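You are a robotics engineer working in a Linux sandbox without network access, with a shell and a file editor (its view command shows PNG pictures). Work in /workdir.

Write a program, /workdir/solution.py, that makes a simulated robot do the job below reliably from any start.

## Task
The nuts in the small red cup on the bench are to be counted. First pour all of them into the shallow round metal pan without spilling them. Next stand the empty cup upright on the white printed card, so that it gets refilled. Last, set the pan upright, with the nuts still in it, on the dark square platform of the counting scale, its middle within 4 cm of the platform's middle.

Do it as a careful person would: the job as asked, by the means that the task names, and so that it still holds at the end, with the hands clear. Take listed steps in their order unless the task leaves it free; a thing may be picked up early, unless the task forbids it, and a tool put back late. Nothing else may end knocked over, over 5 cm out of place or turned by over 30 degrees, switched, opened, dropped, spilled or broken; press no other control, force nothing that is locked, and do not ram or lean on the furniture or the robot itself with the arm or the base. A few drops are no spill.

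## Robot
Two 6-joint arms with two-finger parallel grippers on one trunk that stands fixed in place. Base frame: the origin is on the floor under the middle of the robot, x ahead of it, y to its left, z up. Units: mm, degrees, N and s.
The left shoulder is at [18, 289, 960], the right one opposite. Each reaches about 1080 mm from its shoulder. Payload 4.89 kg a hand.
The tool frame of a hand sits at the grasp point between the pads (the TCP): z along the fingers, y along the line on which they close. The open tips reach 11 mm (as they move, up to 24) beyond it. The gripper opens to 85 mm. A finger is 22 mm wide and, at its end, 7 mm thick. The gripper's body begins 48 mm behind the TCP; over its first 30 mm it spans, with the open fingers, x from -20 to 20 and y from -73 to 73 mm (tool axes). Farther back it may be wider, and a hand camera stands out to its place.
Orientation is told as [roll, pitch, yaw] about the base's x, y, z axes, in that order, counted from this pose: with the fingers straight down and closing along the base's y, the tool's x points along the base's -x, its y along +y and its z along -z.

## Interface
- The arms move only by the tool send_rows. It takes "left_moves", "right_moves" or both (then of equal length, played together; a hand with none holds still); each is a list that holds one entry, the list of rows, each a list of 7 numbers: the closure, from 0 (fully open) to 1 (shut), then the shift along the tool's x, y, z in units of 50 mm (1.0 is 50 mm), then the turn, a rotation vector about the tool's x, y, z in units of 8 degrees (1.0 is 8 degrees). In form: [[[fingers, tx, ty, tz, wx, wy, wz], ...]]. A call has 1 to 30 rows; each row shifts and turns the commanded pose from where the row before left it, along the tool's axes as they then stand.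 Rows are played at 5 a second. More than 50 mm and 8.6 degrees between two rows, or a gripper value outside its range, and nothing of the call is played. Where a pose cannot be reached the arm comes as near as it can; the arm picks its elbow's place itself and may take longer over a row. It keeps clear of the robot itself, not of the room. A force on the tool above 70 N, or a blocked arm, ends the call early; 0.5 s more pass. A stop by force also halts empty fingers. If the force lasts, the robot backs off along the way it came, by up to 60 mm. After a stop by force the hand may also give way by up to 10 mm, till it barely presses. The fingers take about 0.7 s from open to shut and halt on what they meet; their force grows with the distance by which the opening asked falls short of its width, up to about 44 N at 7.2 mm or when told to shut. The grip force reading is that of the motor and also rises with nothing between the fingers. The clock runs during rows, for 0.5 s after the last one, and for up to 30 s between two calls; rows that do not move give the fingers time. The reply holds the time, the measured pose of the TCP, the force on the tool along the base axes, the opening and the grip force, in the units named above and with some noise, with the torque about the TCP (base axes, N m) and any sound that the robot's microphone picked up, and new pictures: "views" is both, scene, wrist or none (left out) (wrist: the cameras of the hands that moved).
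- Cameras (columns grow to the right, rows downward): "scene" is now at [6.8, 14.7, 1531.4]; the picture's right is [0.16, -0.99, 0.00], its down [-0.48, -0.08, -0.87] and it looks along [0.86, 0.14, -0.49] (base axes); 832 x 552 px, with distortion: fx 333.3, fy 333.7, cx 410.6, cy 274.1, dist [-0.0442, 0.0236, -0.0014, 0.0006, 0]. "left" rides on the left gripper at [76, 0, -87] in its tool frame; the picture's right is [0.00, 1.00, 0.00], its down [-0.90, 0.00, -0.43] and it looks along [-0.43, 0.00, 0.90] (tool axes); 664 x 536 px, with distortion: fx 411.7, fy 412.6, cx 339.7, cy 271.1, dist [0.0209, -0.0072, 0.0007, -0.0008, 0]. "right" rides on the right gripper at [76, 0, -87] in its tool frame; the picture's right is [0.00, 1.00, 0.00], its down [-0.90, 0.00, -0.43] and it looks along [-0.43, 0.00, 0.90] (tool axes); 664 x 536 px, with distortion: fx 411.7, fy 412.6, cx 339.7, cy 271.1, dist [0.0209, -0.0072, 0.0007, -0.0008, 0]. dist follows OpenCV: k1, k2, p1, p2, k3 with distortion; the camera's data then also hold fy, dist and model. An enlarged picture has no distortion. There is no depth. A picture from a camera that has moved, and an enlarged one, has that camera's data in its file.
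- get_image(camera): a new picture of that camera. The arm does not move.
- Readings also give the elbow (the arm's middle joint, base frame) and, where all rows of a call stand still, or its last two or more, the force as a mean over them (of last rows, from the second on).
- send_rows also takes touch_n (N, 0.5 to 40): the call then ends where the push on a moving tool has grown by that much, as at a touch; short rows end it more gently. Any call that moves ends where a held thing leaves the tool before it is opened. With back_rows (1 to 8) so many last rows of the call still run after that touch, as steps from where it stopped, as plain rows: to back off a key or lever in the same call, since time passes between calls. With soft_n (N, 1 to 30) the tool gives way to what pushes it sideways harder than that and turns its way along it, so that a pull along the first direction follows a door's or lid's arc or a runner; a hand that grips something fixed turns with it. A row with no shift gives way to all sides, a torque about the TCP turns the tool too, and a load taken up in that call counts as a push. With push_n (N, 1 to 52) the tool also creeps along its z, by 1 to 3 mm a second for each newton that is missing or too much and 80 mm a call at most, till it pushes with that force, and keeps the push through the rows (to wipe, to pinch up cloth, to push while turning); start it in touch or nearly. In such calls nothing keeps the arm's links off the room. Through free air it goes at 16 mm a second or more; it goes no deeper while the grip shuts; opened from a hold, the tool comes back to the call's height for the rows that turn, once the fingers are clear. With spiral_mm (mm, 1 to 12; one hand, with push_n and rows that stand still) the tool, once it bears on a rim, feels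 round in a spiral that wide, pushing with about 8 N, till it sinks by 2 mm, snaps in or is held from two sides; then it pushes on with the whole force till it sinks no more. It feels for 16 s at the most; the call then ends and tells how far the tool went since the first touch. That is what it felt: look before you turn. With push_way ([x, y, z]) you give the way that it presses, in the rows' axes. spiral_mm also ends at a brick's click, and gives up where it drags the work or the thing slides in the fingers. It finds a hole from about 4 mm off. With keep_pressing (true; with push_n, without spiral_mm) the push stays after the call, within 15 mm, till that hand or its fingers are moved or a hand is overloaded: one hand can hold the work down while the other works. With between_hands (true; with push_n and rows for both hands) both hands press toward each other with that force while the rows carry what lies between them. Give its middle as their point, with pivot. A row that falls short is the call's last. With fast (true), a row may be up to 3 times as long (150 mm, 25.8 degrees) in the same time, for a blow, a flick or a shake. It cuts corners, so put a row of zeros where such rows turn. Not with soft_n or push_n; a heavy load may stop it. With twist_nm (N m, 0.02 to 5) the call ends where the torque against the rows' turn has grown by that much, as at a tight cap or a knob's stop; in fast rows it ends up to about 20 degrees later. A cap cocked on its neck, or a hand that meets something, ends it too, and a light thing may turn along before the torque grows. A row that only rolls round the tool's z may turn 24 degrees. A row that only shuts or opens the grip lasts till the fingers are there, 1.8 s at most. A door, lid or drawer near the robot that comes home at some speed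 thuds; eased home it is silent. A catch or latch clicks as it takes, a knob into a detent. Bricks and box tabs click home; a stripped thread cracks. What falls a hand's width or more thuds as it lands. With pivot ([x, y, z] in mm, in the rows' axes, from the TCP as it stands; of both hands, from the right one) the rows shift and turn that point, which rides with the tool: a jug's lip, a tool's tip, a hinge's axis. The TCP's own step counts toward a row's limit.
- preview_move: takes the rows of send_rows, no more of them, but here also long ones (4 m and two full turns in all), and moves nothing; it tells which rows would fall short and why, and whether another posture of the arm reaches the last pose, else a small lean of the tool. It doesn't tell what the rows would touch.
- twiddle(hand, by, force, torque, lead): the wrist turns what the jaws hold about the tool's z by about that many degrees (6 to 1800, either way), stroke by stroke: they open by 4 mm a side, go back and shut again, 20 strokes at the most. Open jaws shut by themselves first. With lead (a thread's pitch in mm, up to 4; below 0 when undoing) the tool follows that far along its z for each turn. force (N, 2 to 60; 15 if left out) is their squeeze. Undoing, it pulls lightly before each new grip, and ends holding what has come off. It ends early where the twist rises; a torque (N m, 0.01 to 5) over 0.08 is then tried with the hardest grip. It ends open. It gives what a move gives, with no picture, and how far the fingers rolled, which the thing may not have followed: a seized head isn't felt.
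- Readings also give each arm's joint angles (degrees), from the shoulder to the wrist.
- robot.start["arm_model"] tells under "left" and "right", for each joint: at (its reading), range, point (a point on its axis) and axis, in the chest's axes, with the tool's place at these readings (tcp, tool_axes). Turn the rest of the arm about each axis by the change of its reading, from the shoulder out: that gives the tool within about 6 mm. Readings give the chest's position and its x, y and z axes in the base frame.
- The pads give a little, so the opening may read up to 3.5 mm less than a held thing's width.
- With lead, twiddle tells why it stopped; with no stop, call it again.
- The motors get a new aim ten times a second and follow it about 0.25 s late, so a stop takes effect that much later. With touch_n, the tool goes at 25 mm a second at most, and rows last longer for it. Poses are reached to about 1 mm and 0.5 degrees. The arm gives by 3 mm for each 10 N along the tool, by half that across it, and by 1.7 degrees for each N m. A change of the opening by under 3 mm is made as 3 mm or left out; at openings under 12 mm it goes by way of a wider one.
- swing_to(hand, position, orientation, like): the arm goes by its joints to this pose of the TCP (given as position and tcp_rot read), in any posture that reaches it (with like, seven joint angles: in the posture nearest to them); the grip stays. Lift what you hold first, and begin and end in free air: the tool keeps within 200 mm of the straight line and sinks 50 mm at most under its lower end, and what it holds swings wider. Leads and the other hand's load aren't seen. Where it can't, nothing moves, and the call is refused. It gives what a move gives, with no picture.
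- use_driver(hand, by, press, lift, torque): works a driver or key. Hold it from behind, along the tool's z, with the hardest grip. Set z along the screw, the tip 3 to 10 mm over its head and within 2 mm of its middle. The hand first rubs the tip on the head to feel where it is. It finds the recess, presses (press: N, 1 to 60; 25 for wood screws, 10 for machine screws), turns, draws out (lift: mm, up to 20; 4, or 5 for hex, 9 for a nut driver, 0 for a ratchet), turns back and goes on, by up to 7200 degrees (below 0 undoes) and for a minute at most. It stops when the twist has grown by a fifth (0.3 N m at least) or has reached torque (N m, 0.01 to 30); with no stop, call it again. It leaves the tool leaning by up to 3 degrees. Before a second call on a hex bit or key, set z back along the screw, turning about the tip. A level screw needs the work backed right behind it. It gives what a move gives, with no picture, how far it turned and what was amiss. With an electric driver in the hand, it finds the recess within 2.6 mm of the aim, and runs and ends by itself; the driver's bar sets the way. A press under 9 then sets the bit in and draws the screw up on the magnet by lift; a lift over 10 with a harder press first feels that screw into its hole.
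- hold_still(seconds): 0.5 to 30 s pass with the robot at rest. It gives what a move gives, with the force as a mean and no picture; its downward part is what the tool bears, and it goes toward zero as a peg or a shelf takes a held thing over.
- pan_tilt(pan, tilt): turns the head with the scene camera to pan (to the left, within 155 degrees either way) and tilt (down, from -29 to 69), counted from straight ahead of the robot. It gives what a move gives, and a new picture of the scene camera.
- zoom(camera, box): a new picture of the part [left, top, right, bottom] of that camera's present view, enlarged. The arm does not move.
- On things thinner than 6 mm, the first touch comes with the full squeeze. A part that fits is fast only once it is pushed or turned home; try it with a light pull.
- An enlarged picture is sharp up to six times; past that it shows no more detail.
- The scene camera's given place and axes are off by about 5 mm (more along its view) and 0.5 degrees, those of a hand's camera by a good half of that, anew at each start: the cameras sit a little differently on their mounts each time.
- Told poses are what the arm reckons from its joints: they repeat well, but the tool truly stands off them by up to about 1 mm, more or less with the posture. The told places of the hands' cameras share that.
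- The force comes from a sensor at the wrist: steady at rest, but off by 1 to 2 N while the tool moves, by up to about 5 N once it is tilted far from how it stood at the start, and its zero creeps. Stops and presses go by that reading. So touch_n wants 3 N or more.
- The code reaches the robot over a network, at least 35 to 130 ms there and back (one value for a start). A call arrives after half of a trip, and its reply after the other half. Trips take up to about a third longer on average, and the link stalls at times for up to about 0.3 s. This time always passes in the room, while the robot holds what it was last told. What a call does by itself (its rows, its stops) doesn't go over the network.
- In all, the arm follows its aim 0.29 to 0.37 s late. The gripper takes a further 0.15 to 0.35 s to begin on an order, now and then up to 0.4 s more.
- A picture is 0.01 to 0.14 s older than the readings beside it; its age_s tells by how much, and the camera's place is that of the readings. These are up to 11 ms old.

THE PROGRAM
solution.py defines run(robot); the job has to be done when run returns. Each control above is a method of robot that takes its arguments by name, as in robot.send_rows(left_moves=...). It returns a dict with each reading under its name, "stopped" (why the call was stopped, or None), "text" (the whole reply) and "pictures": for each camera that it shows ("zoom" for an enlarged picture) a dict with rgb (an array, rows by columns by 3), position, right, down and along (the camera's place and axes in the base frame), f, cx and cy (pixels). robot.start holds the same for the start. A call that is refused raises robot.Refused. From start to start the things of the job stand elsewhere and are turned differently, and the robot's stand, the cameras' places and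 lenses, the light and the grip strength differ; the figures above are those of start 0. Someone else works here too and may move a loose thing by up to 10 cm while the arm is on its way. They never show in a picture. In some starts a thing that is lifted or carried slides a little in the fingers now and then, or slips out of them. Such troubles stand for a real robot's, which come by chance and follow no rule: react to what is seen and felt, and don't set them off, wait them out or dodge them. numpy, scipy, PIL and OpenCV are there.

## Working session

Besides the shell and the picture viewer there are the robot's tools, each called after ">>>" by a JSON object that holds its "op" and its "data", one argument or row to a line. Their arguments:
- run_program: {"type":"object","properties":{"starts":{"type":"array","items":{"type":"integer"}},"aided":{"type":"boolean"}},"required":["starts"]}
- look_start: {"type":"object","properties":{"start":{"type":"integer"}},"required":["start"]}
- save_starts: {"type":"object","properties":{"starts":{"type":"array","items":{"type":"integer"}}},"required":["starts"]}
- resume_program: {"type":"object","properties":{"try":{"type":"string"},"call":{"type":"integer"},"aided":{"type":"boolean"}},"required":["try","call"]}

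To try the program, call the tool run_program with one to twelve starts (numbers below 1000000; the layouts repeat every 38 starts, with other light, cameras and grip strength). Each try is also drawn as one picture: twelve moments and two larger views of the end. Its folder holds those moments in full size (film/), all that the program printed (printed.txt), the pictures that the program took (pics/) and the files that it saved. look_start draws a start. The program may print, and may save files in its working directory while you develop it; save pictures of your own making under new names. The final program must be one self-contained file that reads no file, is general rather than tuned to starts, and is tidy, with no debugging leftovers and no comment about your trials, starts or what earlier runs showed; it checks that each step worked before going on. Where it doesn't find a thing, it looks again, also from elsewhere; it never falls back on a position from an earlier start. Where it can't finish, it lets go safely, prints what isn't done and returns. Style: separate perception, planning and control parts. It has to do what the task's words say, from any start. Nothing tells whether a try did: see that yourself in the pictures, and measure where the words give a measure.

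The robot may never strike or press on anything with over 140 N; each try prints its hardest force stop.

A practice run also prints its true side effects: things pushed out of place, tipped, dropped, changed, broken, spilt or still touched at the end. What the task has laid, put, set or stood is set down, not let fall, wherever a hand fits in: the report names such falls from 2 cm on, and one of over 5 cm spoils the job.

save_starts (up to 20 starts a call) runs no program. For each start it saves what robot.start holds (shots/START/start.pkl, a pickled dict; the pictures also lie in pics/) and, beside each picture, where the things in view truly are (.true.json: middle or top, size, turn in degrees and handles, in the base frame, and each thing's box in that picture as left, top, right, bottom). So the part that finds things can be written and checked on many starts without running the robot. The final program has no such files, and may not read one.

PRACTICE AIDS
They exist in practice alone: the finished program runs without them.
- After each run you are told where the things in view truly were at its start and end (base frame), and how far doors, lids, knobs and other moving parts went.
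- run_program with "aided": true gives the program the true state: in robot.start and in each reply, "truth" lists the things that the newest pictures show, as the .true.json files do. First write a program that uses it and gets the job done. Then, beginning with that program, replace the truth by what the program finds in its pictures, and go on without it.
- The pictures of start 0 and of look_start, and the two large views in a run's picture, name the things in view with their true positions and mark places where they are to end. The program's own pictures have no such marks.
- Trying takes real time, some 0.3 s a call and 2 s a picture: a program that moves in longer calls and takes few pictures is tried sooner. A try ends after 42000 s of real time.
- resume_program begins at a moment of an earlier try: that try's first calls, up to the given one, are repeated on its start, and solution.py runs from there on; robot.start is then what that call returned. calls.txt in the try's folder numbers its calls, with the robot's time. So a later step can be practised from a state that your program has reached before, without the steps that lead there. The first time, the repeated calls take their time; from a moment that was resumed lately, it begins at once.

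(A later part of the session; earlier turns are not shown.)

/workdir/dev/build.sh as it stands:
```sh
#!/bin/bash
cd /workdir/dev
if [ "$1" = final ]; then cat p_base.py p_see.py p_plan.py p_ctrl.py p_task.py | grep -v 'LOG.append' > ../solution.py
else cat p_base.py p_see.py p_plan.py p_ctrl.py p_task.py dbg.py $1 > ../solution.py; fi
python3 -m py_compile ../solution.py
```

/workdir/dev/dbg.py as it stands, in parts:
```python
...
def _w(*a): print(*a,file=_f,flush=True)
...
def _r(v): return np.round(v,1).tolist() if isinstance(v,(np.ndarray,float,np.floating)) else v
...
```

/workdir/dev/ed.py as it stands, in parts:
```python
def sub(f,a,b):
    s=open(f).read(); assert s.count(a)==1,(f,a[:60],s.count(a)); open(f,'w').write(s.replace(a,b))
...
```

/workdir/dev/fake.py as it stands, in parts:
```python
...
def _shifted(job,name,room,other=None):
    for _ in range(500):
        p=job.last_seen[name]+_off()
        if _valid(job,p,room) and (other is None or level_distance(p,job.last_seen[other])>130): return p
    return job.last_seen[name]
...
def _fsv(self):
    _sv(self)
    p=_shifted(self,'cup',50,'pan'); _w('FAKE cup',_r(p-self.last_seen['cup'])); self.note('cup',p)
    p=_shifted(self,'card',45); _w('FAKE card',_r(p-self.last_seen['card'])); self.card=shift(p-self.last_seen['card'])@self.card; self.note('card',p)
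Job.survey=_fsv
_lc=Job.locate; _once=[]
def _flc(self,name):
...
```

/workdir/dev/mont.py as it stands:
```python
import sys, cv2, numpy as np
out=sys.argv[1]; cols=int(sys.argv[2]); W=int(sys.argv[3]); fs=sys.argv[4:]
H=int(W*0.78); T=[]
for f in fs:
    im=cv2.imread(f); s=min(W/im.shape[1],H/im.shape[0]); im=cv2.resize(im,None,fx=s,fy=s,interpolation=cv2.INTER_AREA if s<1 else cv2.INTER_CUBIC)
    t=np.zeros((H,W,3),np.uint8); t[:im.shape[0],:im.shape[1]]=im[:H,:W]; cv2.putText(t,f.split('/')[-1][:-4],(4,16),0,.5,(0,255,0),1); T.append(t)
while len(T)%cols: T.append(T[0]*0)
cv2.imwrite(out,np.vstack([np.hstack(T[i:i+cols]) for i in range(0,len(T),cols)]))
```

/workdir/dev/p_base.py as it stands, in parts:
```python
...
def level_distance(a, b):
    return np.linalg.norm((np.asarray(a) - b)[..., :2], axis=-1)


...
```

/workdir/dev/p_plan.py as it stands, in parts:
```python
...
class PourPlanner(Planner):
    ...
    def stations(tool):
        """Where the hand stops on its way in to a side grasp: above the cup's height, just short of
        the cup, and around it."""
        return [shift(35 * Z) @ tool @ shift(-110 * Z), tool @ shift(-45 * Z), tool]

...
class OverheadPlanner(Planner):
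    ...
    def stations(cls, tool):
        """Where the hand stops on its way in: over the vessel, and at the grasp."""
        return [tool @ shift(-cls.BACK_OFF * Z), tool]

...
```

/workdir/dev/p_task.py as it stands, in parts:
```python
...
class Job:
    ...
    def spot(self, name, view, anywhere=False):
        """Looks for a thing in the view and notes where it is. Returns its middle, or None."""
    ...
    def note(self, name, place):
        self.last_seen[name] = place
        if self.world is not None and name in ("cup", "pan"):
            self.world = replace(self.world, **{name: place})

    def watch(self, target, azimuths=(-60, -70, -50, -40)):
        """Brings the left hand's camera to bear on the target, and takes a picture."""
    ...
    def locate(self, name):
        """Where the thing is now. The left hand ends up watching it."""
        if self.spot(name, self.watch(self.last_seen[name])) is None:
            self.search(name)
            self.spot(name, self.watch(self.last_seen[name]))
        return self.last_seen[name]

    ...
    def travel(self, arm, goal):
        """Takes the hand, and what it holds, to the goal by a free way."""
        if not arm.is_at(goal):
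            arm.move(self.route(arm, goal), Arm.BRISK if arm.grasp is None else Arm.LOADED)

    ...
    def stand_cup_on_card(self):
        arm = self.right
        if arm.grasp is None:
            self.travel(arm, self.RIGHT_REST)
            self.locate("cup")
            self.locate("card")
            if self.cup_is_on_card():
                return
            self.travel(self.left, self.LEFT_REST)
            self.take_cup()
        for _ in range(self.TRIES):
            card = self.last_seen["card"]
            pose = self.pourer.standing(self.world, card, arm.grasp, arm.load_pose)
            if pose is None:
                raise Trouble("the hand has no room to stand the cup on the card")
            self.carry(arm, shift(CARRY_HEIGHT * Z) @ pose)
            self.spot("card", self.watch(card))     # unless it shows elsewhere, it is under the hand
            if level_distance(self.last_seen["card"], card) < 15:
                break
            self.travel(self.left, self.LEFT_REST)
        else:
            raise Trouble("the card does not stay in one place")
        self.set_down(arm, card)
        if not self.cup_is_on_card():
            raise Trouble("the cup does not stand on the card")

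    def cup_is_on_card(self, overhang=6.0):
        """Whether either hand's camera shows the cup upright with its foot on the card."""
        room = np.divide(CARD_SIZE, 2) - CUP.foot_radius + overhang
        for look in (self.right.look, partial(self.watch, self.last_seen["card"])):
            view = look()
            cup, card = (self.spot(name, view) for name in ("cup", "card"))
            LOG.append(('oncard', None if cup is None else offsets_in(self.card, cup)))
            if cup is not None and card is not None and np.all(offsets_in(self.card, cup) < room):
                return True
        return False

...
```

```bash
cd /workdir; cat dev/p_plan.py
```

```text
# =================================================================================================
# Planning
# =================================================================================================

FULL_OPENING = 85.0
CUP_WIDTH = 66.0
LINK_RADIUS = 44.0
LEAST_EASE = 6.0       # degrees that every joint keeps in hand
SLIDE_ALLOWANCE = 26.0  # room under a carried thing, which may slide down in the fingers
CARRY_HEIGHT = 34.0


def hand_spheres(opening):
    """Spheres (x, y, z, radius; tool frame) that cover the hand at this opening."""
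    tip = np.interp(opening, [0, 30, 66, 85], [24, 22, 17, 11])
    widest = np.interp(opening, [0, 30, 85], [50, 55, 62])
    spheres = [(78, 0, -97, 20), (52, 0, -115, 9), (-42, 0, -94, 17), (-42, 0, -110, 17)]
    spheres += [(0, 0, z, 40) for z in range(-115, -230, -25)]
    spheres += [(0, y, -72, 20) for y in (-24, 0, 24)]
    for side in (-1, 1):
        spheres += [(x, side * (opening / 2 + 4), tip - back, 4)
                    for x in (-7, 7) for back in (4, 14, 24, 34)]
        knuckle, joint = np.array([opening / 2 + 19, tip - 46]), np.array([widest, tip - 97])
        for part in np.linspace(0, 1, 4):
            y, z = knuckle + part * (joint - knuckle)
            spheres += [(x, side * y, z, 10) for x in (-7, 7)]
    return np.array(spheres, float)


def loaded_hand(opening, vessel, grasp):
    """Spheres of the hand and of what it holds. A grasp is the tool's pose in the vessel's frame."""
    load = transform(np.linalg.inv(grasp), vessel.surface())
    return np.vstack([hand_spheres(opening), np.column_stack([load, np.zeros(len(load))])])


def vessel_distance(vessel, foot, points, filled_to):
    """Distance of the points from the wall of a standing vessel and from what it is filled with."""
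    radial, height = level_distance(points, foot), points[..., 2] - foot[2]
    wall = vessel.radius_at(np.clip(height, 0, vessel.height))
    to_wall = np.hypot(radial - wall, np.maximum(height - vessel.height, 0))
    return np.where(radial < wall, np.minimum(to_wall, height - filled_to), to_wall)


@dataclass(frozen=True)
class World:
    """What is in the way: the bench with all that stays on it, and the vessels that stand there."""
    field: np.ndarray   # distance from the relief, on the relief's grid and upward from the bench
    edge: np.ndarray    # for each cell, how far the bench reaches around it
    free: np.ndarray    # the same for the bare bench
    cup: np.ndarray = None
    pan: np.ndarray = None

    @classmethod
    def from_relief(cls, heights, on_bench):
        levels = np.arange(0.0, RELIEF_TOP + 60.0, CELL)
        field = ndimage.distance_transform_edt(levels > heights[..., None], sampling=CELL)
        edge, free = (ndimage.distance_transform_edt(cells, sampling=CELL)
                      for cells in (on_bench, on_bench & (heights < LOW_RELIEF)))
        return cls(field.astype(np.float32), edge, free)

    @staticmethod
    def index(points):
        return np.moveaxis((points - at_height(GRID[0, 0], BENCH_Z)) / CELL, -1, 0)

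    def foot_of(self, vessel):
        return getattr(self, vessel.name)

    def placing(self, vessel, foot):
        """The world with the vessel standing there, or without it if foot is None."""
        return replace(self, **{vessel.name: foot})

    def inland(self, points):
        """How far inside the bench's edge the points lie."""
        return ndimage.map_coordinates(self.edge, self.index(points)[:2], order=1, mode="nearest")

    def distance(self, points):
        index = self.index(points)
        distance = ndimage.map_coordinates(self.field, index, order=1, mode="nearest")
        distance = distance + np.maximum(index[2] - self.field.shape[2], 0) * CELL
        distance = np.minimum(distance, points[..., 2] - BENCH_Z)
        if self.cup is not None:
            distance = np.minimum(distance, vessel_distance(CUP, self.cup, points, CUP.height))
        if self.pan is not None:
            distance = np.minimum(distance, vessel_distance(PAN, self.pan, points, 0.0))
        return distance


class Planner:
    """Chooses grasps and paths for one arm and one vessel."""

    VESSEL = None
    OPENING = FULL_OPENING      # of the fingers, on their way to the vessel and from it

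    def __init__(self, kinematics):
        self.kinematics = kinematics

    def judge(self, world, poses, spheres):
        """For each pose: the least gap to the world, and the joints' ease."""
        joints, links = self.kinematics.solve(poses)
        hand_gap = (world.distance(transform(poses, spheres[:, :3])) - spheres[:, 3]).min(-1)
        link_gap = world.distance(links).min(-1) - LINK_RADIUS
        return np.minimum(hand_gap, link_gap), self.kinematics.ease(joints)

    def can_follow(self, poses):
        joints = self.kinematics.solve(poses)[0]
        smooth = np.abs(np.diff(joints, axis=0)).max(initial=0) < 40
        ease = self.kinematics.ease(joints)
        return smooth and ease.min() > min(LEAST_EASE / 2, ease[0] - 1)

    def landing(self, world, foot, grasp, now):
        """The held vessel's pose on that place: as upright as the hand's room there allows."""
        lean = rotation_between(turn(Z, heading_of(now)), now)
        poses = np.array([shift(foot) @ turn(Z, heading_of(now) + swerve) @ turn(lean, part)
                          for part in (0.0, 0.25, 0.5) for swerve in (0, 8, -8, 16, -16)])
        gap, ease = self.judge(world, poses @ grasp, hand_spheres(self.OPENING))
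        return poses[np.argmax((gap > 0) & (ease > LEAST_EASE / 2))]

    def route(self, world, start, goal, spheres, load=None):
        """Waypoints of a way that keeps clear of the world, by at least what its two ends keep.

        The way may rise over things, and may swerve into a lane nearer to the robot. With a load
        (its middle, in the tool's frame) it stays over the bench and as low as it can.
        """
        line = np.array([start, *interpolate([start, goal], 11.0, 2.5)])
        ends = np.array([start, goal])
        if load is not None:
            line[:, 2, 3] = ends[:, 2, 3].min()
        end_gaps = self.judge(world, ends, spheres)[0]
        most_swerve = 1.5 * level_distance(place_of(line)[:, None], place_of(ends)).min(1)
        rises, steps = np.arange(0.0, 260.0, 5.0), np.arange(len(line))
        options = []
        for lane in line[:, 0, 3].max() - np.arange(0.0, 201.0, 20.0):
            swerve = np.clip(line[:, 0, 3] - lane, 0, most_swerve)
            poses = shift(rises[:, None] * Z)[:, None] @ shift(-swerve[:, None] * X) @ line
            if load is not None and swerve.any():
                inland = world.inland(transform(poses[0], load[None])[:, 0])
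                if inland.min() < min(45.0, inland[0], inland[-1]):
                    break
            from_ends = np.linalg.norm(place_of(poses)[..., None, :] - place_of(ends), axis=-1)
            wanted = (end_gaps - 3 + np.maximum(from_ends - 60, 0) / 4).min(-1)
            gaps = self.judge(world, poses, spheres)[0]
            fits = free_from_above(gaps >= np.minimum(wanted, SLIDE_ALLOWANCE))
            level = (fits.argmax(0) - 4 * np.abs(steps[:, None] - steps)).max(1)
            way = poses[level, steps]
            if fits[-1].all() and self.can_follow(way):
                if load is None and not swerve.any() and not level.any():
                    return [goal]
                lengths = level_distance(place_of(way[1:]), place_of(way[:-1]))
                cost = lengths @ (1 + rises[level[1:]] / (50.0 if load is None else 10.0))
                options.append((cost, [*way[:-1:2], way[-1], goal]))
        if not options:
            raise Trouble("there is no free way for the hand")
        return min(options, key=lambda option: option[0])[1]


def free_from_above(fits):
    """For poses at rising heights (first axis): whether each one fits, and all above it."""
    return np.logical_and.accumulate(fits[::-1], axis=0)[::-1]


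def aimed(orientation, camera, target, distance):
    """The tool so turned, and placed so that its camera (a pose in its frame) faces the target."""
    seen = place_of(orientation @ camera @ shift(distance * Z))
    return shift(target - seen) @ orientation


def free_places(world, room, keep_off, toward):
    """Places with so much bare bench around them, apart from the (place, distance) pairs in
    keep_off. Those nearest to toward come first."""
    roomy = world.free[::3, ::3] > room
    places = np.column_stack([GRID[::3, ::3][roomy], np.full(roomy.sum(), BENCH_Z)])
    for place, distance in keep_off:
        places = places[level_distance(places, place) > distance]
    return places[np.argsort(level_distance(places, toward))]


def best_heading(foot, headings, score, now):
    """The upright pose on that place with the best score, and little turned from the pose now."""
    score = score - 0.02 * angle_between(headings, heading_of(now))
    return shift(foot) @ turn(Z, headings[score.argmax()]) if np.isfinite(score.max()) else None


def side_grasp(pitch, height):
    """The tool in the cup's frame: it points along x and down by pitch, with its camera on top."""
    return shift(height * Z) @ turn(Z, 180) @ FINGERS_DOWN @ turn(Y, 90 - pitch) @ shift(-5 * Z)


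@dataclass(frozen=True)
class Pour:
    tilts: np.ndarray
    cups: np.ndarray    # the cup's pose at each tilt, were its lip on the bench
    poses: np.ndarray   # the tool's pose at each tilt
    grasp: np.ndarray
    cost: float

    def between(self, first, last):
        """The poses from one tilt on to another, in either order."""
        low, high = sorted((first, last))
        chosen = self.poses[(self.tilts >= low) & (self.tilts <= high)]
        return list(chosen if first <= last else chosen[::-1])


class PourPlanner(Planner):
    """Takes the cup from the side, and pours from it."""

    VESSEL = CUP
    GRASPS = ((25, 38), (25, 46), (35, 42), (45, 44))   # pitch and height, the best first
    HEADINGS = np.arange(-60.0, 101.0, 5.0)
    TILTS = np.arange(0.0, 141.0, 10.0)
    LIP_HEIGHTS = np.arange(60.0, 181.0, 5.0)
    LIP_SETBACK = 30.0          # the nuts leave with some speed, so the lip stays short of the middle
    HIGHEST_POUR = 100.0
    SAFE_GRASP_HEIGHTS = (22.0, 55.0)

    @staticmethod
    def stations(tool):
        """Where the hand stops on its way in to a side grasp: above the cup's height, just short of
        the cup, and around it."""
        return [shift(35 * Z) @ tool @ shift(-110 * Z), tool @ shift(-45 * Z), tool]

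    def headings(self, world, foot, grasp, least_gap):
        """The open hand around a cup that stands there, at each heading, and a score for each."""
        tools = shift(foot) @ turn(Z, self.HEADINGS) @ grasp
        way_in = [tools @ shift(-back * Z) for back in (0, 15, 30, 45, 70)]
        way_in += [self.stations(tools)[0], shift(2 * CARRY_HEIGHT * Z) @ tools]
        gap, ease = self.judge(world.placing(CUP, None), np.stack(way_in, axis=1),
                               hand_spheres(self.OPENING))
        gap, ease = gap.min(1), ease.min(1)
        score = np.minimum(gap, 18) + 0.15 * np.minimum(ease, 45) + 0.02 * ease
        return tools, np.where((gap > least_gap) & (ease > LEAST_EASE), score, -np.inf)

    def grasps(self, world):
        """Ways to take world.cup, as (tool pose, grasp), the best first."""
        found = []
        for rank, (pitch, height) in enumerate(self.GRASPS):
            grasp = side_grasp(pitch, height)
            tools, score = self.headings(world, world.cup, grasp, least_gap=7.0)
            if np.isfinite(score.max()):
                found.append((score.max() - 3 * rank, tools[score.argmax()], grasp))
        return [entry[1:] for entry in sorted(found, key=lambda entry: -entry[0])]

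    def standing(self, world, foot, grasp, now):
        """The held cup's pose on that place, such that the hand can leave again; or None."""
        raised = shift(max(self.SAFE_GRASP_HEIGHTS[0] + 4 - grasp[2, 3], 0) * Z) @ grasp
        score = self.headings(world, foot, raised, least_gap=1.0)[1]
        return best_heading(foot, self.HEADINGS, score, now)

    def pour(self, world, grasp):
        """The pour into world.pan that has the lip lowest, or None.

        The cup turns about its lip. The way that it pours, and where on its rim the lip lies as
        seen from the hand, are searched; for each tilt, the lip is as low as all gaps allow.
        """
        heading = azimuth_of(world.pan - self.kinematics.base)
        from_lip = shift(-CUP.rim_radius * X - CUP.height * Z)
        options = []
        for aside, swerve in product((55, 65, 75, 85), range(-40, 41, 10)):
            lip = shift(world.pan) @ turn(Z, heading + swerve + aside)
            lip = lip @ shift(-self.LIP_SETBACK * X)
            cups = lip @ turn(Y, self.TILTS) @ from_lip @ turn(Z, -aside)
            option = self.lowest_pour(world.placing(CUP, None), cups, grasp)
            if option is not None:
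                options.append(option)
        return min(options, key=lambda option: option.cost, default=None)

    def lowest_pour(self, world, cups, grasp):
        poses = shift(self.LIP_HEIGHTS[:, None] * Z)[:, None] @ cups @ grasp
        if self.kinematics.ease(self.kinematics.solve(poses)[0]).max(0).min() < LEAST_EASE:
            return None
        gap, ease = self.judge(world, poses, loaded_hand(CUP_WIDTH, CUP, grasp))
        wanted = np.interp(self.TILTS, [40, 90], [SLIDE_ALLOWANCE, 12.0])
        fits = free_from_above(gap >= wanted)
        if not fits.any(0).all():
            return None
        level, each = fits.argmax(0), np.arange(len(self.TILTS))
        level[1:-1] = np.maximum(level[1:-1], (level[:-2] + level[2:]) // 2)
        heights, ease = self.LIP_HEIGHTS[level], ease[level, each].min()
        running = heights[(self.TILTS >= 90) & (self.TILTS <= 120)]
        if ease < LEAST_EASE or running.max() > self.HIGHEST_POUR:
            return None
        if not self.can_follow(poses[level, each]):
            return None
        cost = running.mean() + 0.2 * heights[-2:].mean() - 0.4 * min(ease, 30)
        return Pour(self.TILTS, cups, poses[level, each], grasp, cost)


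def wall_grasp(height, slant, camera_side):
    """The tool in the pan's frame, pinching the wall at x and at that height.

    The fingers lie along the flared wall, slanted in its plane to give the arm more reach.
    """
    wall = shift((PAN.radius_at(height) - 2.0) * X + height * Z) @ turn(Y, PAN.flare)
    return wall @ turn(Z, 90 * camera_side) @ FINGERS_DOWN @ turn(Y, slant)


class OverheadPlanner(Planner):
    """Takes a vessel from above, and carries it upright."""

    GRASPS = ()     # each with what it costs
    HEADINGS = np.arange(0.0, 360.0, 10.0)
    BACK_OFF = 75.0

    @classmethod
    def stations(cls, tool):
        """Where the hand stops on its way in: over the vessel, and at the grasp."""
        return [tool @ shift(-cls.BACK_OFF * Z), tool]

    def headings(self, world, foot, grasp, rise):
        """The tool at a vessel that stands there, at each heading, and a score for each."""
        tools = shift(foot) @ turn(Z, self.HEADINGS) @ grasp
        way_in = tools[:, None] @ shift(-np.linspace(0, self.BACK_OFF, 4)[:, None] * Z)
        poses = np.concatenate([way_in, (shift(rise * Z) @ tools)[:, None]], axis=1)
        gap, ease = self.judge(world.placing(self.VESSEL, None), poses, hand_spheres(self.OPENING))
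        gap, ease = gap.min(1), ease.min(1)
        score = np.minimum(gap, 15) + 0.3 * np.minimum(ease, 35) + 0.02 * ease
        return tools, np.where((gap > 2) & (ease > LEAST_EASE), score, -np.inf)

    def standing(self, world, foot, grasp, now):
        """The held vessel's pose on that place, such that the hand can leave again; or None."""
        score = self.headings(world, foot, grasp, CARRY_HEIGHT)[1]
        return best_heading(foot, self.HEADINGS, score, now)

    def transfers(self, world, goal):
        """Ways to bring the vessel to the goal, as (tool at the vessel, heading at the goal,
        grasp), the best first."""
        foot = world.foot_of(self.VESSEL)
        top = max(foot[2], goal[2]) + CARRY_HEIGHT + PLATFORM_LIP
        swing = angle_between(self.HEADINGS[:, None], self.HEADINGS)
        found = []
        for grasp, cost in self.GRASPS:
            picks, pick_score = self.headings(world, foot, grasp, top - foot[2])
            put_score = self.headings(world, goal, grasp, top - goal[2])[1]
            score = pick_score[:, None] + put_score - 0.03 * swing - cost
            score[swing > 100] = -np.inf
            for i in np.flatnonzero(np.isfinite(score.max(1))):
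                found.append((score[i].max(), picks[i], self.HEADINGS[score[i].argmax()], grasp))
        return [entry[1:] for entry in sorted(found, key=lambda entry: -entry[0])]


class PanMover(OverheadPlanner):
    VESSEL = PAN
    OPENING = 30.0
    GRASPS = [(wall_grasp(36.0, slant, side), 0.2 * abs(slant))
              for slant, side in product((0, 12, -12, 22, -22), (1, -1))]
    SAFE_GRASP_HEIGHTS = (20.0, 50.0)


class CupMover(OverheadPlanner):
    VESSEL = CUP
    GRASPS = [(side_grasp(pitch, 50.0), 0.2 * abs(pitch - 75)) for pitch in (75, 90, 60, 105)]
    SAFE_GRASP_HEIGHTS = (35.0, 80.0)


def viewpoint(kinematics, camera, target, azimuths):
    """A pose high over the bench from which the hand's camera looks down on the target."""
    for distance, azimuth in product((500.0, 560.0, 640.0), azimuths):
        lean = np.interp(distance, [500, 640], [10, 25])
        pose = aimed(turn(Z, azimuth) @ turn(Y, -lean) @ FINGERS_DOWN, camera, target, distance)
        if kinematics.ease(kinematics.solve(pose)[0]) > 2 * LEAST_EASE:
            return pose
    raise Trouble("the hand cannot get a view of that place")
```

```bash
cd /workdir; for s in 3 14 19 24 30; do echo "== $s"; grep -n -E "FAKE card|PRINT|spot card" runs/016_start$s/log.txt | head -12; done; echo; grep -n -B6 -A8 "stand_cup_on_card" runs/016_start3/log.txt | sed -n 1,50p | cut -c1-220
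```

```text
== 3
11:   spot card [686.2, -322.9, 862.0] err [30.2, -8.9]
31:   spot card [653.7, -314.5, 862.0] err [-2.3, -0.5]
33:FAKE card [8.9, 86.4, 0.0]
72:PRINT Trying to pour the nuts into the pan: the pan is out of reach for pouring.
191:   spot card None 
209:   spot card [655.2, -315.6, 862.0] err [-0.8, -1.6]
216:   spot card [656.7, -309.4, 862.0] err [0.7, 4.6]
218:PRINT Trying to stand the cup on the card: the cup does not stand on the card.
229:   spot card [656.1, -310.7, 862.0] err [0.1, 3.3]
235:   spot card [655.0, -313.5, 862.0] err [-1.0, 0.5]
242:   spot card [655.8, -310.3, 862.0] err [-0.2, 3.7]
273:   spot card [656.8, -310.4, 862.0] err [0.8, 3.6]
== 14
11:   spot card [725.3, -365.1, 862.0] err [1.3, -5.1]
31:   spot card [729.6, -358.4, 862.0] err [5.6, 1.6]
33:FAKE card [39.7, -34.4, 0.0]
150:   spot card [726.2, -363.3, 862.0] err [2.2, -3.3]
157:   spot card [726.1, -363.6, 862.0] err [2.1, -3.6]
175:   spot card [727.9, -360.1, 862.0] err [3.9, -0.1]
232:   spot card [727.5, -359.2, 862.0] err [3.5, 0.8]
235:PRINT Done: the nuts are in the pan, the cup is on the card, the pan is on the scale.
== 19
11:   spot card [792.5, -254.6, 862.0] err [2.5, -5.6]
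31:   spot card [793.6, -247.1, 862.0] err [3.6, 1.9]
33:FAKE card [-23.5, 44.6, 0.0]
151:   spot card None 
169:   spot card [789.8, -251.4, 862.0] err [-0.2, -2.4]
176:   spot card [791.8, -248.3, 862.0] err [1.8, 0.7]
178:PRINT Trying to stand the cup on the card: the cup does not stand on the card.
189:   spot card [792.1, -248.6, 862.0] err [2.1, 0.4]
195:   spot card [789.6, -249.7, 862.0] err [-0.4, -0.7]
202:   spot card [792.0, -248.6, 862.0] err [2.0, 0.4]
233:   spot card None 
251:   spot card [787.9, -249.9, 862.0] err [-2.1, -0.9]
== 24
11:   spot card [634.3, -309.4, 862.0] err [8.3, 2.6]
31:   spot card [630.4, -312.0, 862.0] err [4.4, -0.0]
33:FAKE card [-53.1, 82.3, 0.0]
157:   spot card None 
175:   spot card [629.1, -314.6, 862.0] err [3.1, -2.6]
182:   spot card [625.6, -311.8, 862.0] err [-0.4, 0.2]
184:PRINT Trying to stand the cup on the card: the cup does not stand on the card.
195:   spot card [625.5, -311.5, 862.0] err [-0.5, 0.5]
201:   spot card [628.8, -312.6, 862.0] err [2.8, -0.6]
208:   spot card [625.3, -311.7, 862.0] err [-0.7, 0.3]
239:   spot card None 
257:   spot card [627.8, -313.2, 862.0] err [1.8, -1.2]
== 30
11:   spot card [765.8, -305.5, 862.0] err [13.8, -2.5]
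31:   spot card [752.7, -303.7, 862.0] err [0.7, -0.7]
33:FAKE card [-47.8, 39.1, 0.0]
71:PRINT Trying to pour the nuts into the pan: the pan is out of reach for pouring.
190:   spot card None 
208:   spot card [753.0, -303.3, 862.0] err [1.0, -0.3]
215:   spot card [749.0, -305.6, 862.0] err [-3.0, -2.6]
217:PRINT Trying to stand the cup on the card: the cup does not stand on the card.
228:   spot card [749.2, -305.5, 862.0] err [-2.8, -2.5]
234:   spot card [752.6, -302.2, 862.0] err [0.6, 0.8]
241:   spot card [748.8, -305.5, 862.0] err [-3.2, -2.5]
272:   spot card [748.0, -303.8, 862.0] err [-4.0, -0.8]

180-      . held 0.92
181-      . floor 0.0 0.72
182-   inhand [-4.2, 1.6, 39.9] tilt 1.5 err [1.3, -2.6, 0.6] true tilt 2
183-      . nuts 0
184-78 t=None get_image [pour_nuts] left
185-      . speckled 2782
186:79 t=110.7 send_rows [travel < carry < stand_cup_on_card] right n=28 p=[657.0, -225.8, 935.1] w=67.3 F=[-1.9, 0.4, -1.0]  inhand=[-0.0, -1.0, 7.0] tilt=1
187:80 t=114.0 send_rows [travel < watch < stand_cup_on_card] left n=13 p=[560.0, -56.8, 1199.4] w=85.3 F=[-0.6, 1.2, 0.0] 
188:81 t=None get_image [watch < stand_cup_on_card] left
189-      . 0.8 0.74
190-      . local -0.0
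191-   spot card None 
192:82 t=None get_image [see_in_hand < set_down < stand_cup_on_card] right
193-      . held 0.85
194-      . floor 0.0 0.69
195-   inhand [-4.4, 1.6, 39.7] tilt 0.3 err [-1.7, -2.2, 0.9] true tilt 1
196:83 t=115.7 send_rows [set_down < stand_cup_on_card] right n=1 p=[657.9, -226.7, 935.3] w=67.3 F=[-2.0, 0.2, -0.5]  inhand=[-0.0, -1.0, 7.0] tilt=1
197:84 t=121.1 send_rows [set_down < stand_cup_on_card] right n=30 p=[658.6, -226.3, 900.5] w=67.3 F=[-2.3, 0.1, 1.0] stopped in row 24 (right hand): the force on the tool changed by as much as was asked; the commanded p
198:85 t=None get_image [see_in_hand < set_down < stand_cup_on_card] right
199-      . held 0.85
200-      . floor 0.0 0.68
201-   inhand [-4.3, 1.6, 40.1] tilt 0.3 err [-2.1, -1.9, -0.1] true tilt 0
202:86 t=122.6 send_rows [let_go < set_down < stand_cup_on_card] right n=1 p=[658.6, -226.3, 900.5] w=84.7 F=[-1.7, 0.2, 0.4] 
203:87 t=126.1 send_rows [let_go < set_down < stand_cup_on_card] right n=14 p=[559.1, -226.4, 982.5] w=84.7 F=[-1.9, 0.1, -0.3] 
204:88 t=None get_image [cup_is_on_card < stand_cup_on_card] right
205-      . cup 0.81 0.94
206-   spot cup [663.2, -227.2, 860.0] err [-1.8, -1.2]
207-      . 0.8 0.82
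208-      . local 0.49
209-   spot card [655.2, -315.6, 862.0] err [-0.8, -1.6]
210-      . oncard [9.1, 88.3]
211:89 t=None get_image [watch < cup_is_on_card < stand_cup_on_card] left
212-      . cup 0.78 0.95
213-   spot cup [670.5, -230.9, 860.0] err [5.5, -4.9]
214-      . 0.8 0.92
215-      . local 0.92
216-   spot card [656.7, -309.4, 862.0] err [0.7, 4.6]
217-      . oncard [4.2, 79.6]
218-PRINT Trying to stand the cup on the card: the cup does not stand on the card.
219-90 t=129.0 send_rows [let_go < free_hands] right n=1 p=[559.3, -226.3, 982.5] w=84.7 F=[-2.0, -0.3, -0.2] 
220-91 t=132.5 send_rows [let_go < free_hands] right n=14 p=[460.3, -225.7, 1065.9] w=84.7 F=[-1.3, 0.2, -0.5] 
221:92 t=135.4 send_rows [travel < stand_cup_on_card] right n=7 p=[556.6, -441.3, 1131.4] w=84.7 F=[-1.9, 0.0, 0.1] 
222:93 t=None get_image [watch < locate < stand_cup_on_card] left
223-      . cup 0.77 0.94
224-   spot cup [670.0, -230.1, 860.0] err [5.0, -4.1]
225:94 t=136.8 send_rows [travel < watch < locate < stand_cup_on_card] left n=3 p=[555.6, -137.3, 1197.3] w=85.3 F=[-1.1, 1.6, 0.4] 
226:95 t=None get_image [watch < locate < stand_cup_on_card] left
227-      . 0.8 0.94
228-      . local 0.94
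229-   spot card [656.1, -310.7, 862.0] err [0.1, 3.3]
```

```bash
cd /workdir; for d in runs/01[2-5]_*; do grep -A3 -m1 -E "get_image \[watch < stand_cup_on_card\]" $d/log.txt | tr '\n' ' ' | sed 's/t=None get_image \[watch < stand_cup_on_card\] left//' | sed "s|^|$(basename $d) |"; echo; done | cut -c1-150; python3 dev/mont.py /tmp/m.png 4 400 runs/016_start3/v081.jpg runs/016_start3/v082.jpg runs/016_start3/v088.jpg runs/016_start3/v089.jpg runs/016_start19/v0{64,65,66,67,68,69}.jpg 2>&1 | tail -1; ls runs/016_start19/*.jpg | tr '\n' ' '
```

```text
012_start12 87        . 0.8 0.59       . local 0.47    spot card [694.3, -303.7, 862.0] err [-4.7, 0.3] 
012_start17 73        . 0.8 0.57       . local 0.55    spot card [758.0, -357.5, 862.0] err [1.0, 2.5] 
012_start22 53        . 0.8 0.7       . local 0.7    spot card [756.5, -381.5, 862.0] err [-0.5, -3.5] 
012_start36 100        . 0.8 0.61       . local 0.46    spot card [786.1, -262.4, 862.0] err [4.1, 0.6] 
013_start27 56        . 0.8 0.61       . local 0.61    spot card [677.5, -404.8, 862.0] err [2.5, -1.8] 
013_start28 54        . 0.8 0.62       . local 0.56    spot card [700.8, -376.4, 862.0] err [-7.2, 2.6] 
013_start29 56        . 0.8 0.59       . local 0.52    spot card [725.3, -362.2, 862.0] err [-4.7, 0.8] 
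013_start30 56        . 0.8 0.59       . local 0.59    spot card [748.4, -302.1, 862.0] err [-3.6, 0.9] 
013_start31 54        . 0.8 0.59       . local 0.54    spot card [804.9, -294.1, 862.0] err [-4.1, 3.9] 
013_start32 54        . 0.8 0.51       . local 0.5    spot card [682.4, -349.7, 862.0] err [-7.6, -2.7] 
013_start33 54        . 0.8 0.59       . local 0.59    spot card [715.2, -237.7, 862.0] err [-3.8, -4.7] 
013_start34 54        . 0.8 0.73       . local 0.52    spot card None  
013_start35 58        . 0.8 0.67       . local 0.67    spot card [694.7, -394.3, 862.0] err [-3.3, 0.7] 
013_start37 56        . 0.8 0.58       . local 0.44    spot card [763.7, -358.4, 862.0] err [-2.3, 1.6] 
014_start38 78        . 0.8 0.61       . local 0.61    spot card [765.2, -327.7, 862.0] err [1.2, -3.7] 
014_start44 58        . 0.8 0.6       . local 0.6    spot card [718.7, -231.1, 862.0] err [-4.3, 1.9] 
014_start46 74        . 0.8 0.59       . local 0.47    spot card [750.7, -271.4, 862.0] err [3.7, 0.6] 
014_start50 78        . 0.8 0.63       . local 0.59    spot card [695.6, -297.0, 862.0] err [-3.4, 7.0] 
014_start55 83        . 0.8 0.55       . local 0.54    spot card [758.6, -359.8, 862.0] err [1.6, 0.2] 
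014_start56 120        . 0.8 0.6       . local 0.6    spot card [804.1, -339.0, 862.0] err [0.1, -5.0] 
014_start58 76        . 0.8 0.67       . local 0.32    spot card None  
014_start59 68        . 0.8 0.62       . local 0.46    spot card None  
014_start65 56        . 0.8 0.55       . local 0.55    spot card [672.1, -401.2, 862.0] err [-2.9, 1.8] 
014_start74 127        . 0.8 0.63       . local 0.63    spot card [780.8, -263.7, 862.0] err [-1.2, -0.7] 
015_start101 57        . 0.8 0.54       . local 0.54    spot card [775.1, -395.0, 862.0] err [-1.9, 3.0] 
015_start103 55        . 0.8 0.58       . local 0.58    spot card [672.1, -399.9, 862.0] err [-2.9, 3.1] 
015_start112 76        . 0.8 0.63       . local 0.58    spot card [779.9, -267.5, 862.0] err [-2.1, -4.5] 
015_start78 70        . 0.8 0.57       . local 0.51    spot card [752.4, -284.3, 862.0] err [-1.6, 1.7] 
015_start81 56        . 0.8 0.55       . local 0.53    spot card [819.3, -260.4, 862.0] err [-0.7, 4.6] 
015_start89 57        . 0.8 0.52       . local 0.38    spot card None  
015_start93 77        . 0.8 0.58       . local 0.51    spot card [752.1, -355.2, 862.0] err [-4.9, 4.8] 
015_start98 57        . 0.8 0.68       . local 0.68    spot card [758.6, -379.5, 862.0] err [1.6, -1.5] 
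AttributeError: 'NoneType' object has no attribute 'shape'
runs/016_start19/v004.jpg runs/016_start19/v007.jpg runs/016_start19/v009.jpg runs/016_start19/v011.jpg runs/016_start19/v012.jpg runs/016_start19/v013.jpg runs/016_start19/v016.jpg runs/016_start19/v019.jpg runs/016_start19/v021.jpg runs/016_start19/v023.jpg runs/016_start19/v025.jpg runs/016_start19/v027.jpg runs/016_start19/v028.jpg runs/016_start19/v030.jpg runs/016_start19/v032.jpg runs/016_start19/v034.jpg runs/016_start19/v036.jpg runs/016_start19/v037.jpg runs/016_start19/v039.jpg runs/016_start19/v040.jpg runs/016_start19/v042.jpg runs/016_start19/v043.jpg runs/016_start19/v045.jpg runs/016_start19/v046.jpg runs/016_start19/v049.jpg runs/016_start19/v052.jpg runs/016_start19/v055.jpg runs/016_start19/v057.jpg runs/016_start19/v059.jpg runs/016_start19/v060.jpg runs/016_start19/v063.jpg runs/016_start19/v064.jpg runs/016_start19/v067.jpg runs/016_start19/v070.jpg runs/016_start19/v071.jpg runs/016_start19/v075.jpg runs/016_start19/v077.jpg runs/016_start19/v078.jpg runs/016_start19/v079.jpg runs/016_start19/v083.jpg runs/016_start19/v085.jpg runs/016_start19/v087.jpg runs/016_start19/v089.jpg runs/016_start19/v091.jpg runs/016_start19/v094.jpg runs/016_start19/v095.jpg runs/016_start19/v098.jpg runs/016_start19/v101.jpg runs/016_start19/v104.jpg runs/016_start19/v106.jpg runs/016_start19/v109.jpg runs/016_start19/v113.jpg runs/016_start19/v115.jpg runs/016_start19/v117.jpg runs/016_start19/v119.jpg runs/016_start19/v122.jpg runs/016_start19/v127.jpg runs/016_start19/v128.jpg runs/016_start19/v129.jpg 
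```

```bash
cd /workdir/dev; cat ed.py; python3 - <<'E'
from ed import *
sub('p_task.py','''            self.spot("card", self.watch(card))     # unless it shows elsewhere, it is under the hand
            if level_distance(self.last_seen["card"], card) < 15:
                break
''','''            if self.card_lies_at(card):
                break
''')
sub('p_task.py','''    def cup_is_on_card(self, overhang=6.0):''','''    def card_lies_at(self, place):
        """Whether the card is still under the held cup. If that hides it, the hand draws back."""
        if self.spot("card", self.watch(place)) is None:
            over_card = self.right.pose
            self.travel(self.right, self.pourer.stations(over_card)[0])
            if level_distance(self.locate("card"), place) < 15:
                self.travel(self.right, over_card)
        return level_distance(self.last_seen["card"], place) < 15

    def cup_is_on_card(self, overhang=6.0):''')
open('fake2.py','w').write(open('fake.py').read().split("_lc=Job.locate")[0].replace("    p=_shifted(self,'cup',50,'pan'); _w('FAKE cup',_r(p-self.last_seen['cup'])); self.note('cup',p)\n",""))
E
cat fake2.py; ./build.sh fake2.py
```

```text
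def sub(f,a,b):
    s=open(f).read(); assert s.count(a)==1,(f,a[:60],s.count(a)); open(f,'w').write(s.replace(a,b))
def between(f,a,b,new):
    s=open(f).read(); i=s.index(a); j=s.index(b,i); open(f,'w').write(s[:i]+new+s[j:])

_rng=np.random.default_rng()
def _off(lo=50,hi=100):
    return _rng.uniform(lo,hi)*direction(_rng.uniform(0,360))
def _valid(job,p,room):
    w=job.world; i=np.round(w.index(p)[:2]).astype(int); return w.free[i[0],i[1]]>room
def _shifted(job,name,room,other=None):
    for _ in range(500):
        p=job.last_seen[name]+_off()
        if _valid(job,p,room) and (other is None or level_distance(p,job.last_seen[other])>130): return p
    return job.last_seen[name]
_sv=Job.survey
def _fsv(self):
    _sv(self)
    p=_shifted(self,'card',45); _w('FAKE card',_r(p-self.last_seen['card'])); self.card=shift(p-self.last_seen['card'])@self.card; self.note('card',p)
Job.survey=_fsv
```

>>> {"op": "run_program", "data": {
  "starts": [3,19,24,30,34],
  "aided": true
}}

```text
start 3: the program ran to its end; ended at 165 s after 98 calls; force stops 0; side effects: none; picture: runs/017_start3/film.png
truly, at the start (base frame, mm): nut cup middle [644.0, -7.0, 898.0], turned -44.0 degrees; soil pan middle [675.0, 245.0, 885.0], turned -5.0 degrees; test card middle [656.0, -314.0, 861.0], turned 167.0 degrees; counting scale pan top top [870.0, 20.0, 932.0], turned -90.0 degrees; label printer print key middle [839.0, 387.0, 910.0], slid to -0.0 (shut 0.0, open 3.0); label printer lid middle [946.0, 430.0, 965.0], turned to -0.0 degrees (shut 0.0, open 100.0); pasted circuit board middle [690.0, 590.0, 868.0], turned -85.0 degrees
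truly, at the end (base frame, mm): nut cup middle [660.0, -309.0, 900.0], turned -74.0 degrees; soil pan middle [866.0, 24.0, 957.0], turned -9.0 degrees; test card middle [656.0, -314.0, 861.0], turned 167.0 degrees; counting scale pan top top [870.0, 20.0, 931.0], turned -90.0 degrees
truly, parts that move: label printer print key slides from 0 (shut) to 3 (open) mm: -0 at the start, -0 to -0 on the way, -0 at the end; label printer lid turns from 0 (shut) to 100 (open) degrees: -0 at the start, -0 to -0 on the way, -0 at the end; counting scale tare key slides from 0 (shut) to 3 (open) mm: -0 at the start, -0 to -0 on the way, -0 at the end; counting scale switch turns from 0 (shut) to 24 (open) degrees: -0 at the start, -0 to -0 on the way, -0 at the end; counting scale pan slides from -1 (shut) to 7 (open) mm: 0 at the start, 0 to 0.5 on the way, 0.5 at the end; reflow oven start key slides from 0 (shut) to 3 (open) mm: -0 at the start, -0 to -0 on the way, -0 at the end
Done: the nuts are in the pan, the cup is on the card, the pan is on the scale.

start 19: the program ran to its end; ended at 456 s after 294 calls; force stops 0; side effects: nut cup tipped; picture: runs/017_start19/film.png
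truly, at the start (base frame, mm): nut cup middle [684.0, 8.0, 898.0], turned 3.0 degrees; soil pan middle [734.0, 197.0, 885.0], turned -92.0 degrees; test card middle [790.0, -249.0, 861.0], turned -163.0 degrees; counting scale pan top top [920.0, -30.0, 932.0], turned -90.0 degrees
truly, at the end (base frame, mm): nut cup middle [718.0, -115.0, 893.0], turned -6.0 degrees; soil pan middle [734.0, 197.0, 885.0], turned -92.0 degrees; test card middle [790.0, -249.0, 861.0], turned -163.0 degrees; counting scale pan top top [920.0, -30.0, 932.0], turned -90.0 degrees
truly, parts that move: counting scale tare key slides from 0 (shut) to 3 (open) mm: -0 at the start, -0 to -0 on the way, -0 at the end; label printer print key slides from 0 (shut) to 3 (open) mm: -0 at the start, -0 to -0 on the way, -0 at the end; label printer lid turns from 0 (shut) to 100 (open) degrees: -0 at the start, -0 to -0 on the way, -0 at the end; reflow oven start key slides from 0 (shut) to 3 (open) mm: -0 at the start, -0 to -0 on the way, -0 at the end; counting scale switch turns from 0 (shut) to 24 (open) degrees: -0 at the start, -0 to 0.3 on the way, 0.2 at the end; counting scale pan slides from -1 (shut) to 7 (open) mm: 0 at the start, 0 to 0 on the way, 0 at the end
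Trying to stand the cup on the card: the right hand was stopped in row 21 (right hand): the held thing left the tool; the commanded pose is now the measured one.
Freeing the right hand: the cup has slipped out of the fingers.
Trying to stand the cup on the card: the cup does not stay in one place.
Trying to stand the cup on the card: the cup does not stay in one place.
Trying to stand the cup on the card: the cup does not stay in one place.
Trying to stand the cup on the card: the cup does not stay in one place.
Not done: stand the cup on the card; set the pan on the scale; leave it all in place, with the hands clear

start 24: the program ran to its end; ended at 175 s after 99 calls; force stops 0; side effects: none; picture: runs/017_start24/film.png
truly, at the start (base frame, mm): nut cup middle [615.0, 12.0, 898.0], turned 80.0 degrees; soil pan middle [709.0, 169.0, 885.0], turned -3.0 degrees; test card middle [626.0, -312.0, 861.0], turned -103.0 degrees; counting scale pan top top [820.0, -80.0, 932.0], turned -90.0 degrees; counting scale switch middle [693.0, -175.0, 896.0], turned to -0.0 degrees (shut 0.0, open 24.0); counting scale tare key middle [694.0, -130.0, 900.0], slid to -0.0 (shut 0.0, open 3.0)
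truly, at the end (base frame, mm): nut cup middle [626.0, -311.0, 900.0], turned 50.0 degrees; soil pan middle [818.0, -77.0, 957.0], turned -4.0 degrees; test card middle [626.0, -312.0, 861.0], turned -103.0 degrees; counting scale pan top top [820.0, -80.0, 931.0], turned -90.0 degrees; counting scale switch middle [693.0, -175.0, 896.0], turned to -0.0 degrees (shut 0.0, open 24.0); counting scale tare key middle [694.0, -130.0, 900.0], slid to -0.0 (shut 0.0, open 3.0); pasted circuit board middle [640.0, 490.0, 868.0], turned -85.0 degrees; parts tray middle [910.0, -350.0, 880.0], turned -88.0 degrees
truly, parts that move: counting scale switch turns from 0 (shut) to 24 (open) degrees: -0 at the start, -0 to -0 on the way, -0 at the end; counting scale tare key slides from 0 (shut) to 3 (open) mm: -0 at the start, -0 to -0 on the way, -0 at the end; counting scale pan slides from -1 (shut) to 7 (open) mm: 0 at the start, 0 to 0.5 on the way, 0.5 at the end; label printer print key slides from 0 (shut) to 3 (open) mm: -0 at the start, -0 to -0 on the way, -0 at the end; label printer lid turns from 0 (shut) to 100 (open) degrees: -0 at the start, -0 to -0 on the way, -0 at the end; reflow oven start key slides from 0 (shut) to 3 (open) mm: -0 at the start, -0 to -0 on the way, -0 at the end; reflow oven profile dial turns from 0 (shut) to 90 (open) degrees: 0 at the start, 0 to 0 on the way, 0 at the end
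Done: the nuts are in the pan, the cup is on the card, the pan is on the scale.

start 30: the program ran to its end; ended at 165 s after 97 calls; force stops 0; side effects: none; picture: runs/017_start30/film.png
truly, at the start (base frame, mm): nut cup middle [640.0, -16.0, 898.0], turned -115.0 degrees; soil pan middle [728.0, 237.0, 885.0], turned -2.0 degrees; test card middle [752.0, -303.0, 861.0], turned -171.0 degrees; counting scale pan top top [870.0, 20.0, 932.0], turned -90.0 degrees; counting scale switch middle [743.0, -75.0, 896.0], turned to -0.0 degrees (shut 0.0, open 24.0); counting scale tare key middle [744.0, -30.0, 900.0], slid to -0.0 (shut 0.0, open 3.0)
truly, at the end (base frame, mm): nut cup middle [749.0, -305.0, 900.0], turned -129.0 degrees; soil pan middle [865.0, 26.0, 957.0], turned -1.0 degrees; test card middle [752.0, -303.0, 861.0], turned -171.0 degrees; counting scale pan top top [870.0, 20.0, 931.0], turned -90.0 degrees
truly, parts that move: counting scale switch turns from 0 (shut) to 24 (open) degrees: -0 at the start, -0 to -0 on the way, -0 at the end; counting scale tare key slides from 0 (shut) to 3 (open) mm: -0 at the start, -0 to -0 on the way, -0 at the end; counting scale pan slides from -1 (shut) to 7 (open) mm: 0 at the start, 0 to 0.5 on the way, 0.5 at the end; label printer print key slides from 0 (shut) to 3 (open) mm: -0 at the start, -0 to -0 on the way, -0 at the end; label printer lid turns from 0 (shut) to 100 (open) degrees: -0 at the start, -0 to -0 on the way, -0 at the end; reflow oven start key slides from 0 (shut) to 3 (open) mm: -0 at the start, -0 to -0 on the way, -0 at the end
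Done: the nuts are in the pan, the cup is on the card, the pan is on the scale.

start 34: the program ran to its end; ended at 173 s after 99 calls; force stops 0; side effects: none; picture: runs/017_start34/film.png
truly, at the start (base frame, mm): nut cup middle [678.0, -48.0, 898.0], turned -153.0 degrees; soil pan middle [710.0, 250.0, 885.0], turned 0.0 degrees; test card middle [653.0, -272.0, 861.0], turned 38.0 degrees; counting scale pan top top [870.0, 20.0, 932.0], turned -90.0 degrees; counting scale tare key middle [744.0, -30.0, 900.0], slid to -0.0 (shut 0.0, open 3.0)
truly, at the end (base frame, mm): nut cup middle [655.0, -266.0, 900.0], turned -179.0 degrees; soil pan middle [867.0, 28.0, 957.0], turned -3.0 degrees; test card middle [653.0, -272.0, 861.0], turned 38.0 degrees; counting scale pan top top [870.0, 20.0, 931.0], turned -90.0 degrees
truly, parts that move: counting scale tare key slides from 0 (shut) to 3 (open) mm: -0 at the start, -0 to -0 on the way, -0 at the end; counting scale switch turns from 0 (shut) to 24 (open) degrees: -0 at the start, -0 to -0 on the way, -0 at the end; counting scale pan slides from -1 (shut) to 7 (open) mm: 0 at the start, 0 to 0.5 on the way, 0.5 at the end; label printer print key slides from 0 (shut) to 3 (open) mm: -0 at the start, -0 to -0 on the way, -0 at the end; label printer lid turns from 0 (shut) to 100 (open) degrees: -0 at the start, -0 to -0 on the way, -0 at the end; reflow oven start key slides from 0 (shut) to 3 (open) mm: -0 at the start, -0 to -0 on the way, -0 at the end
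Done: the nuts are in the pan, the cup is on the card, the pan is on the scale.
```

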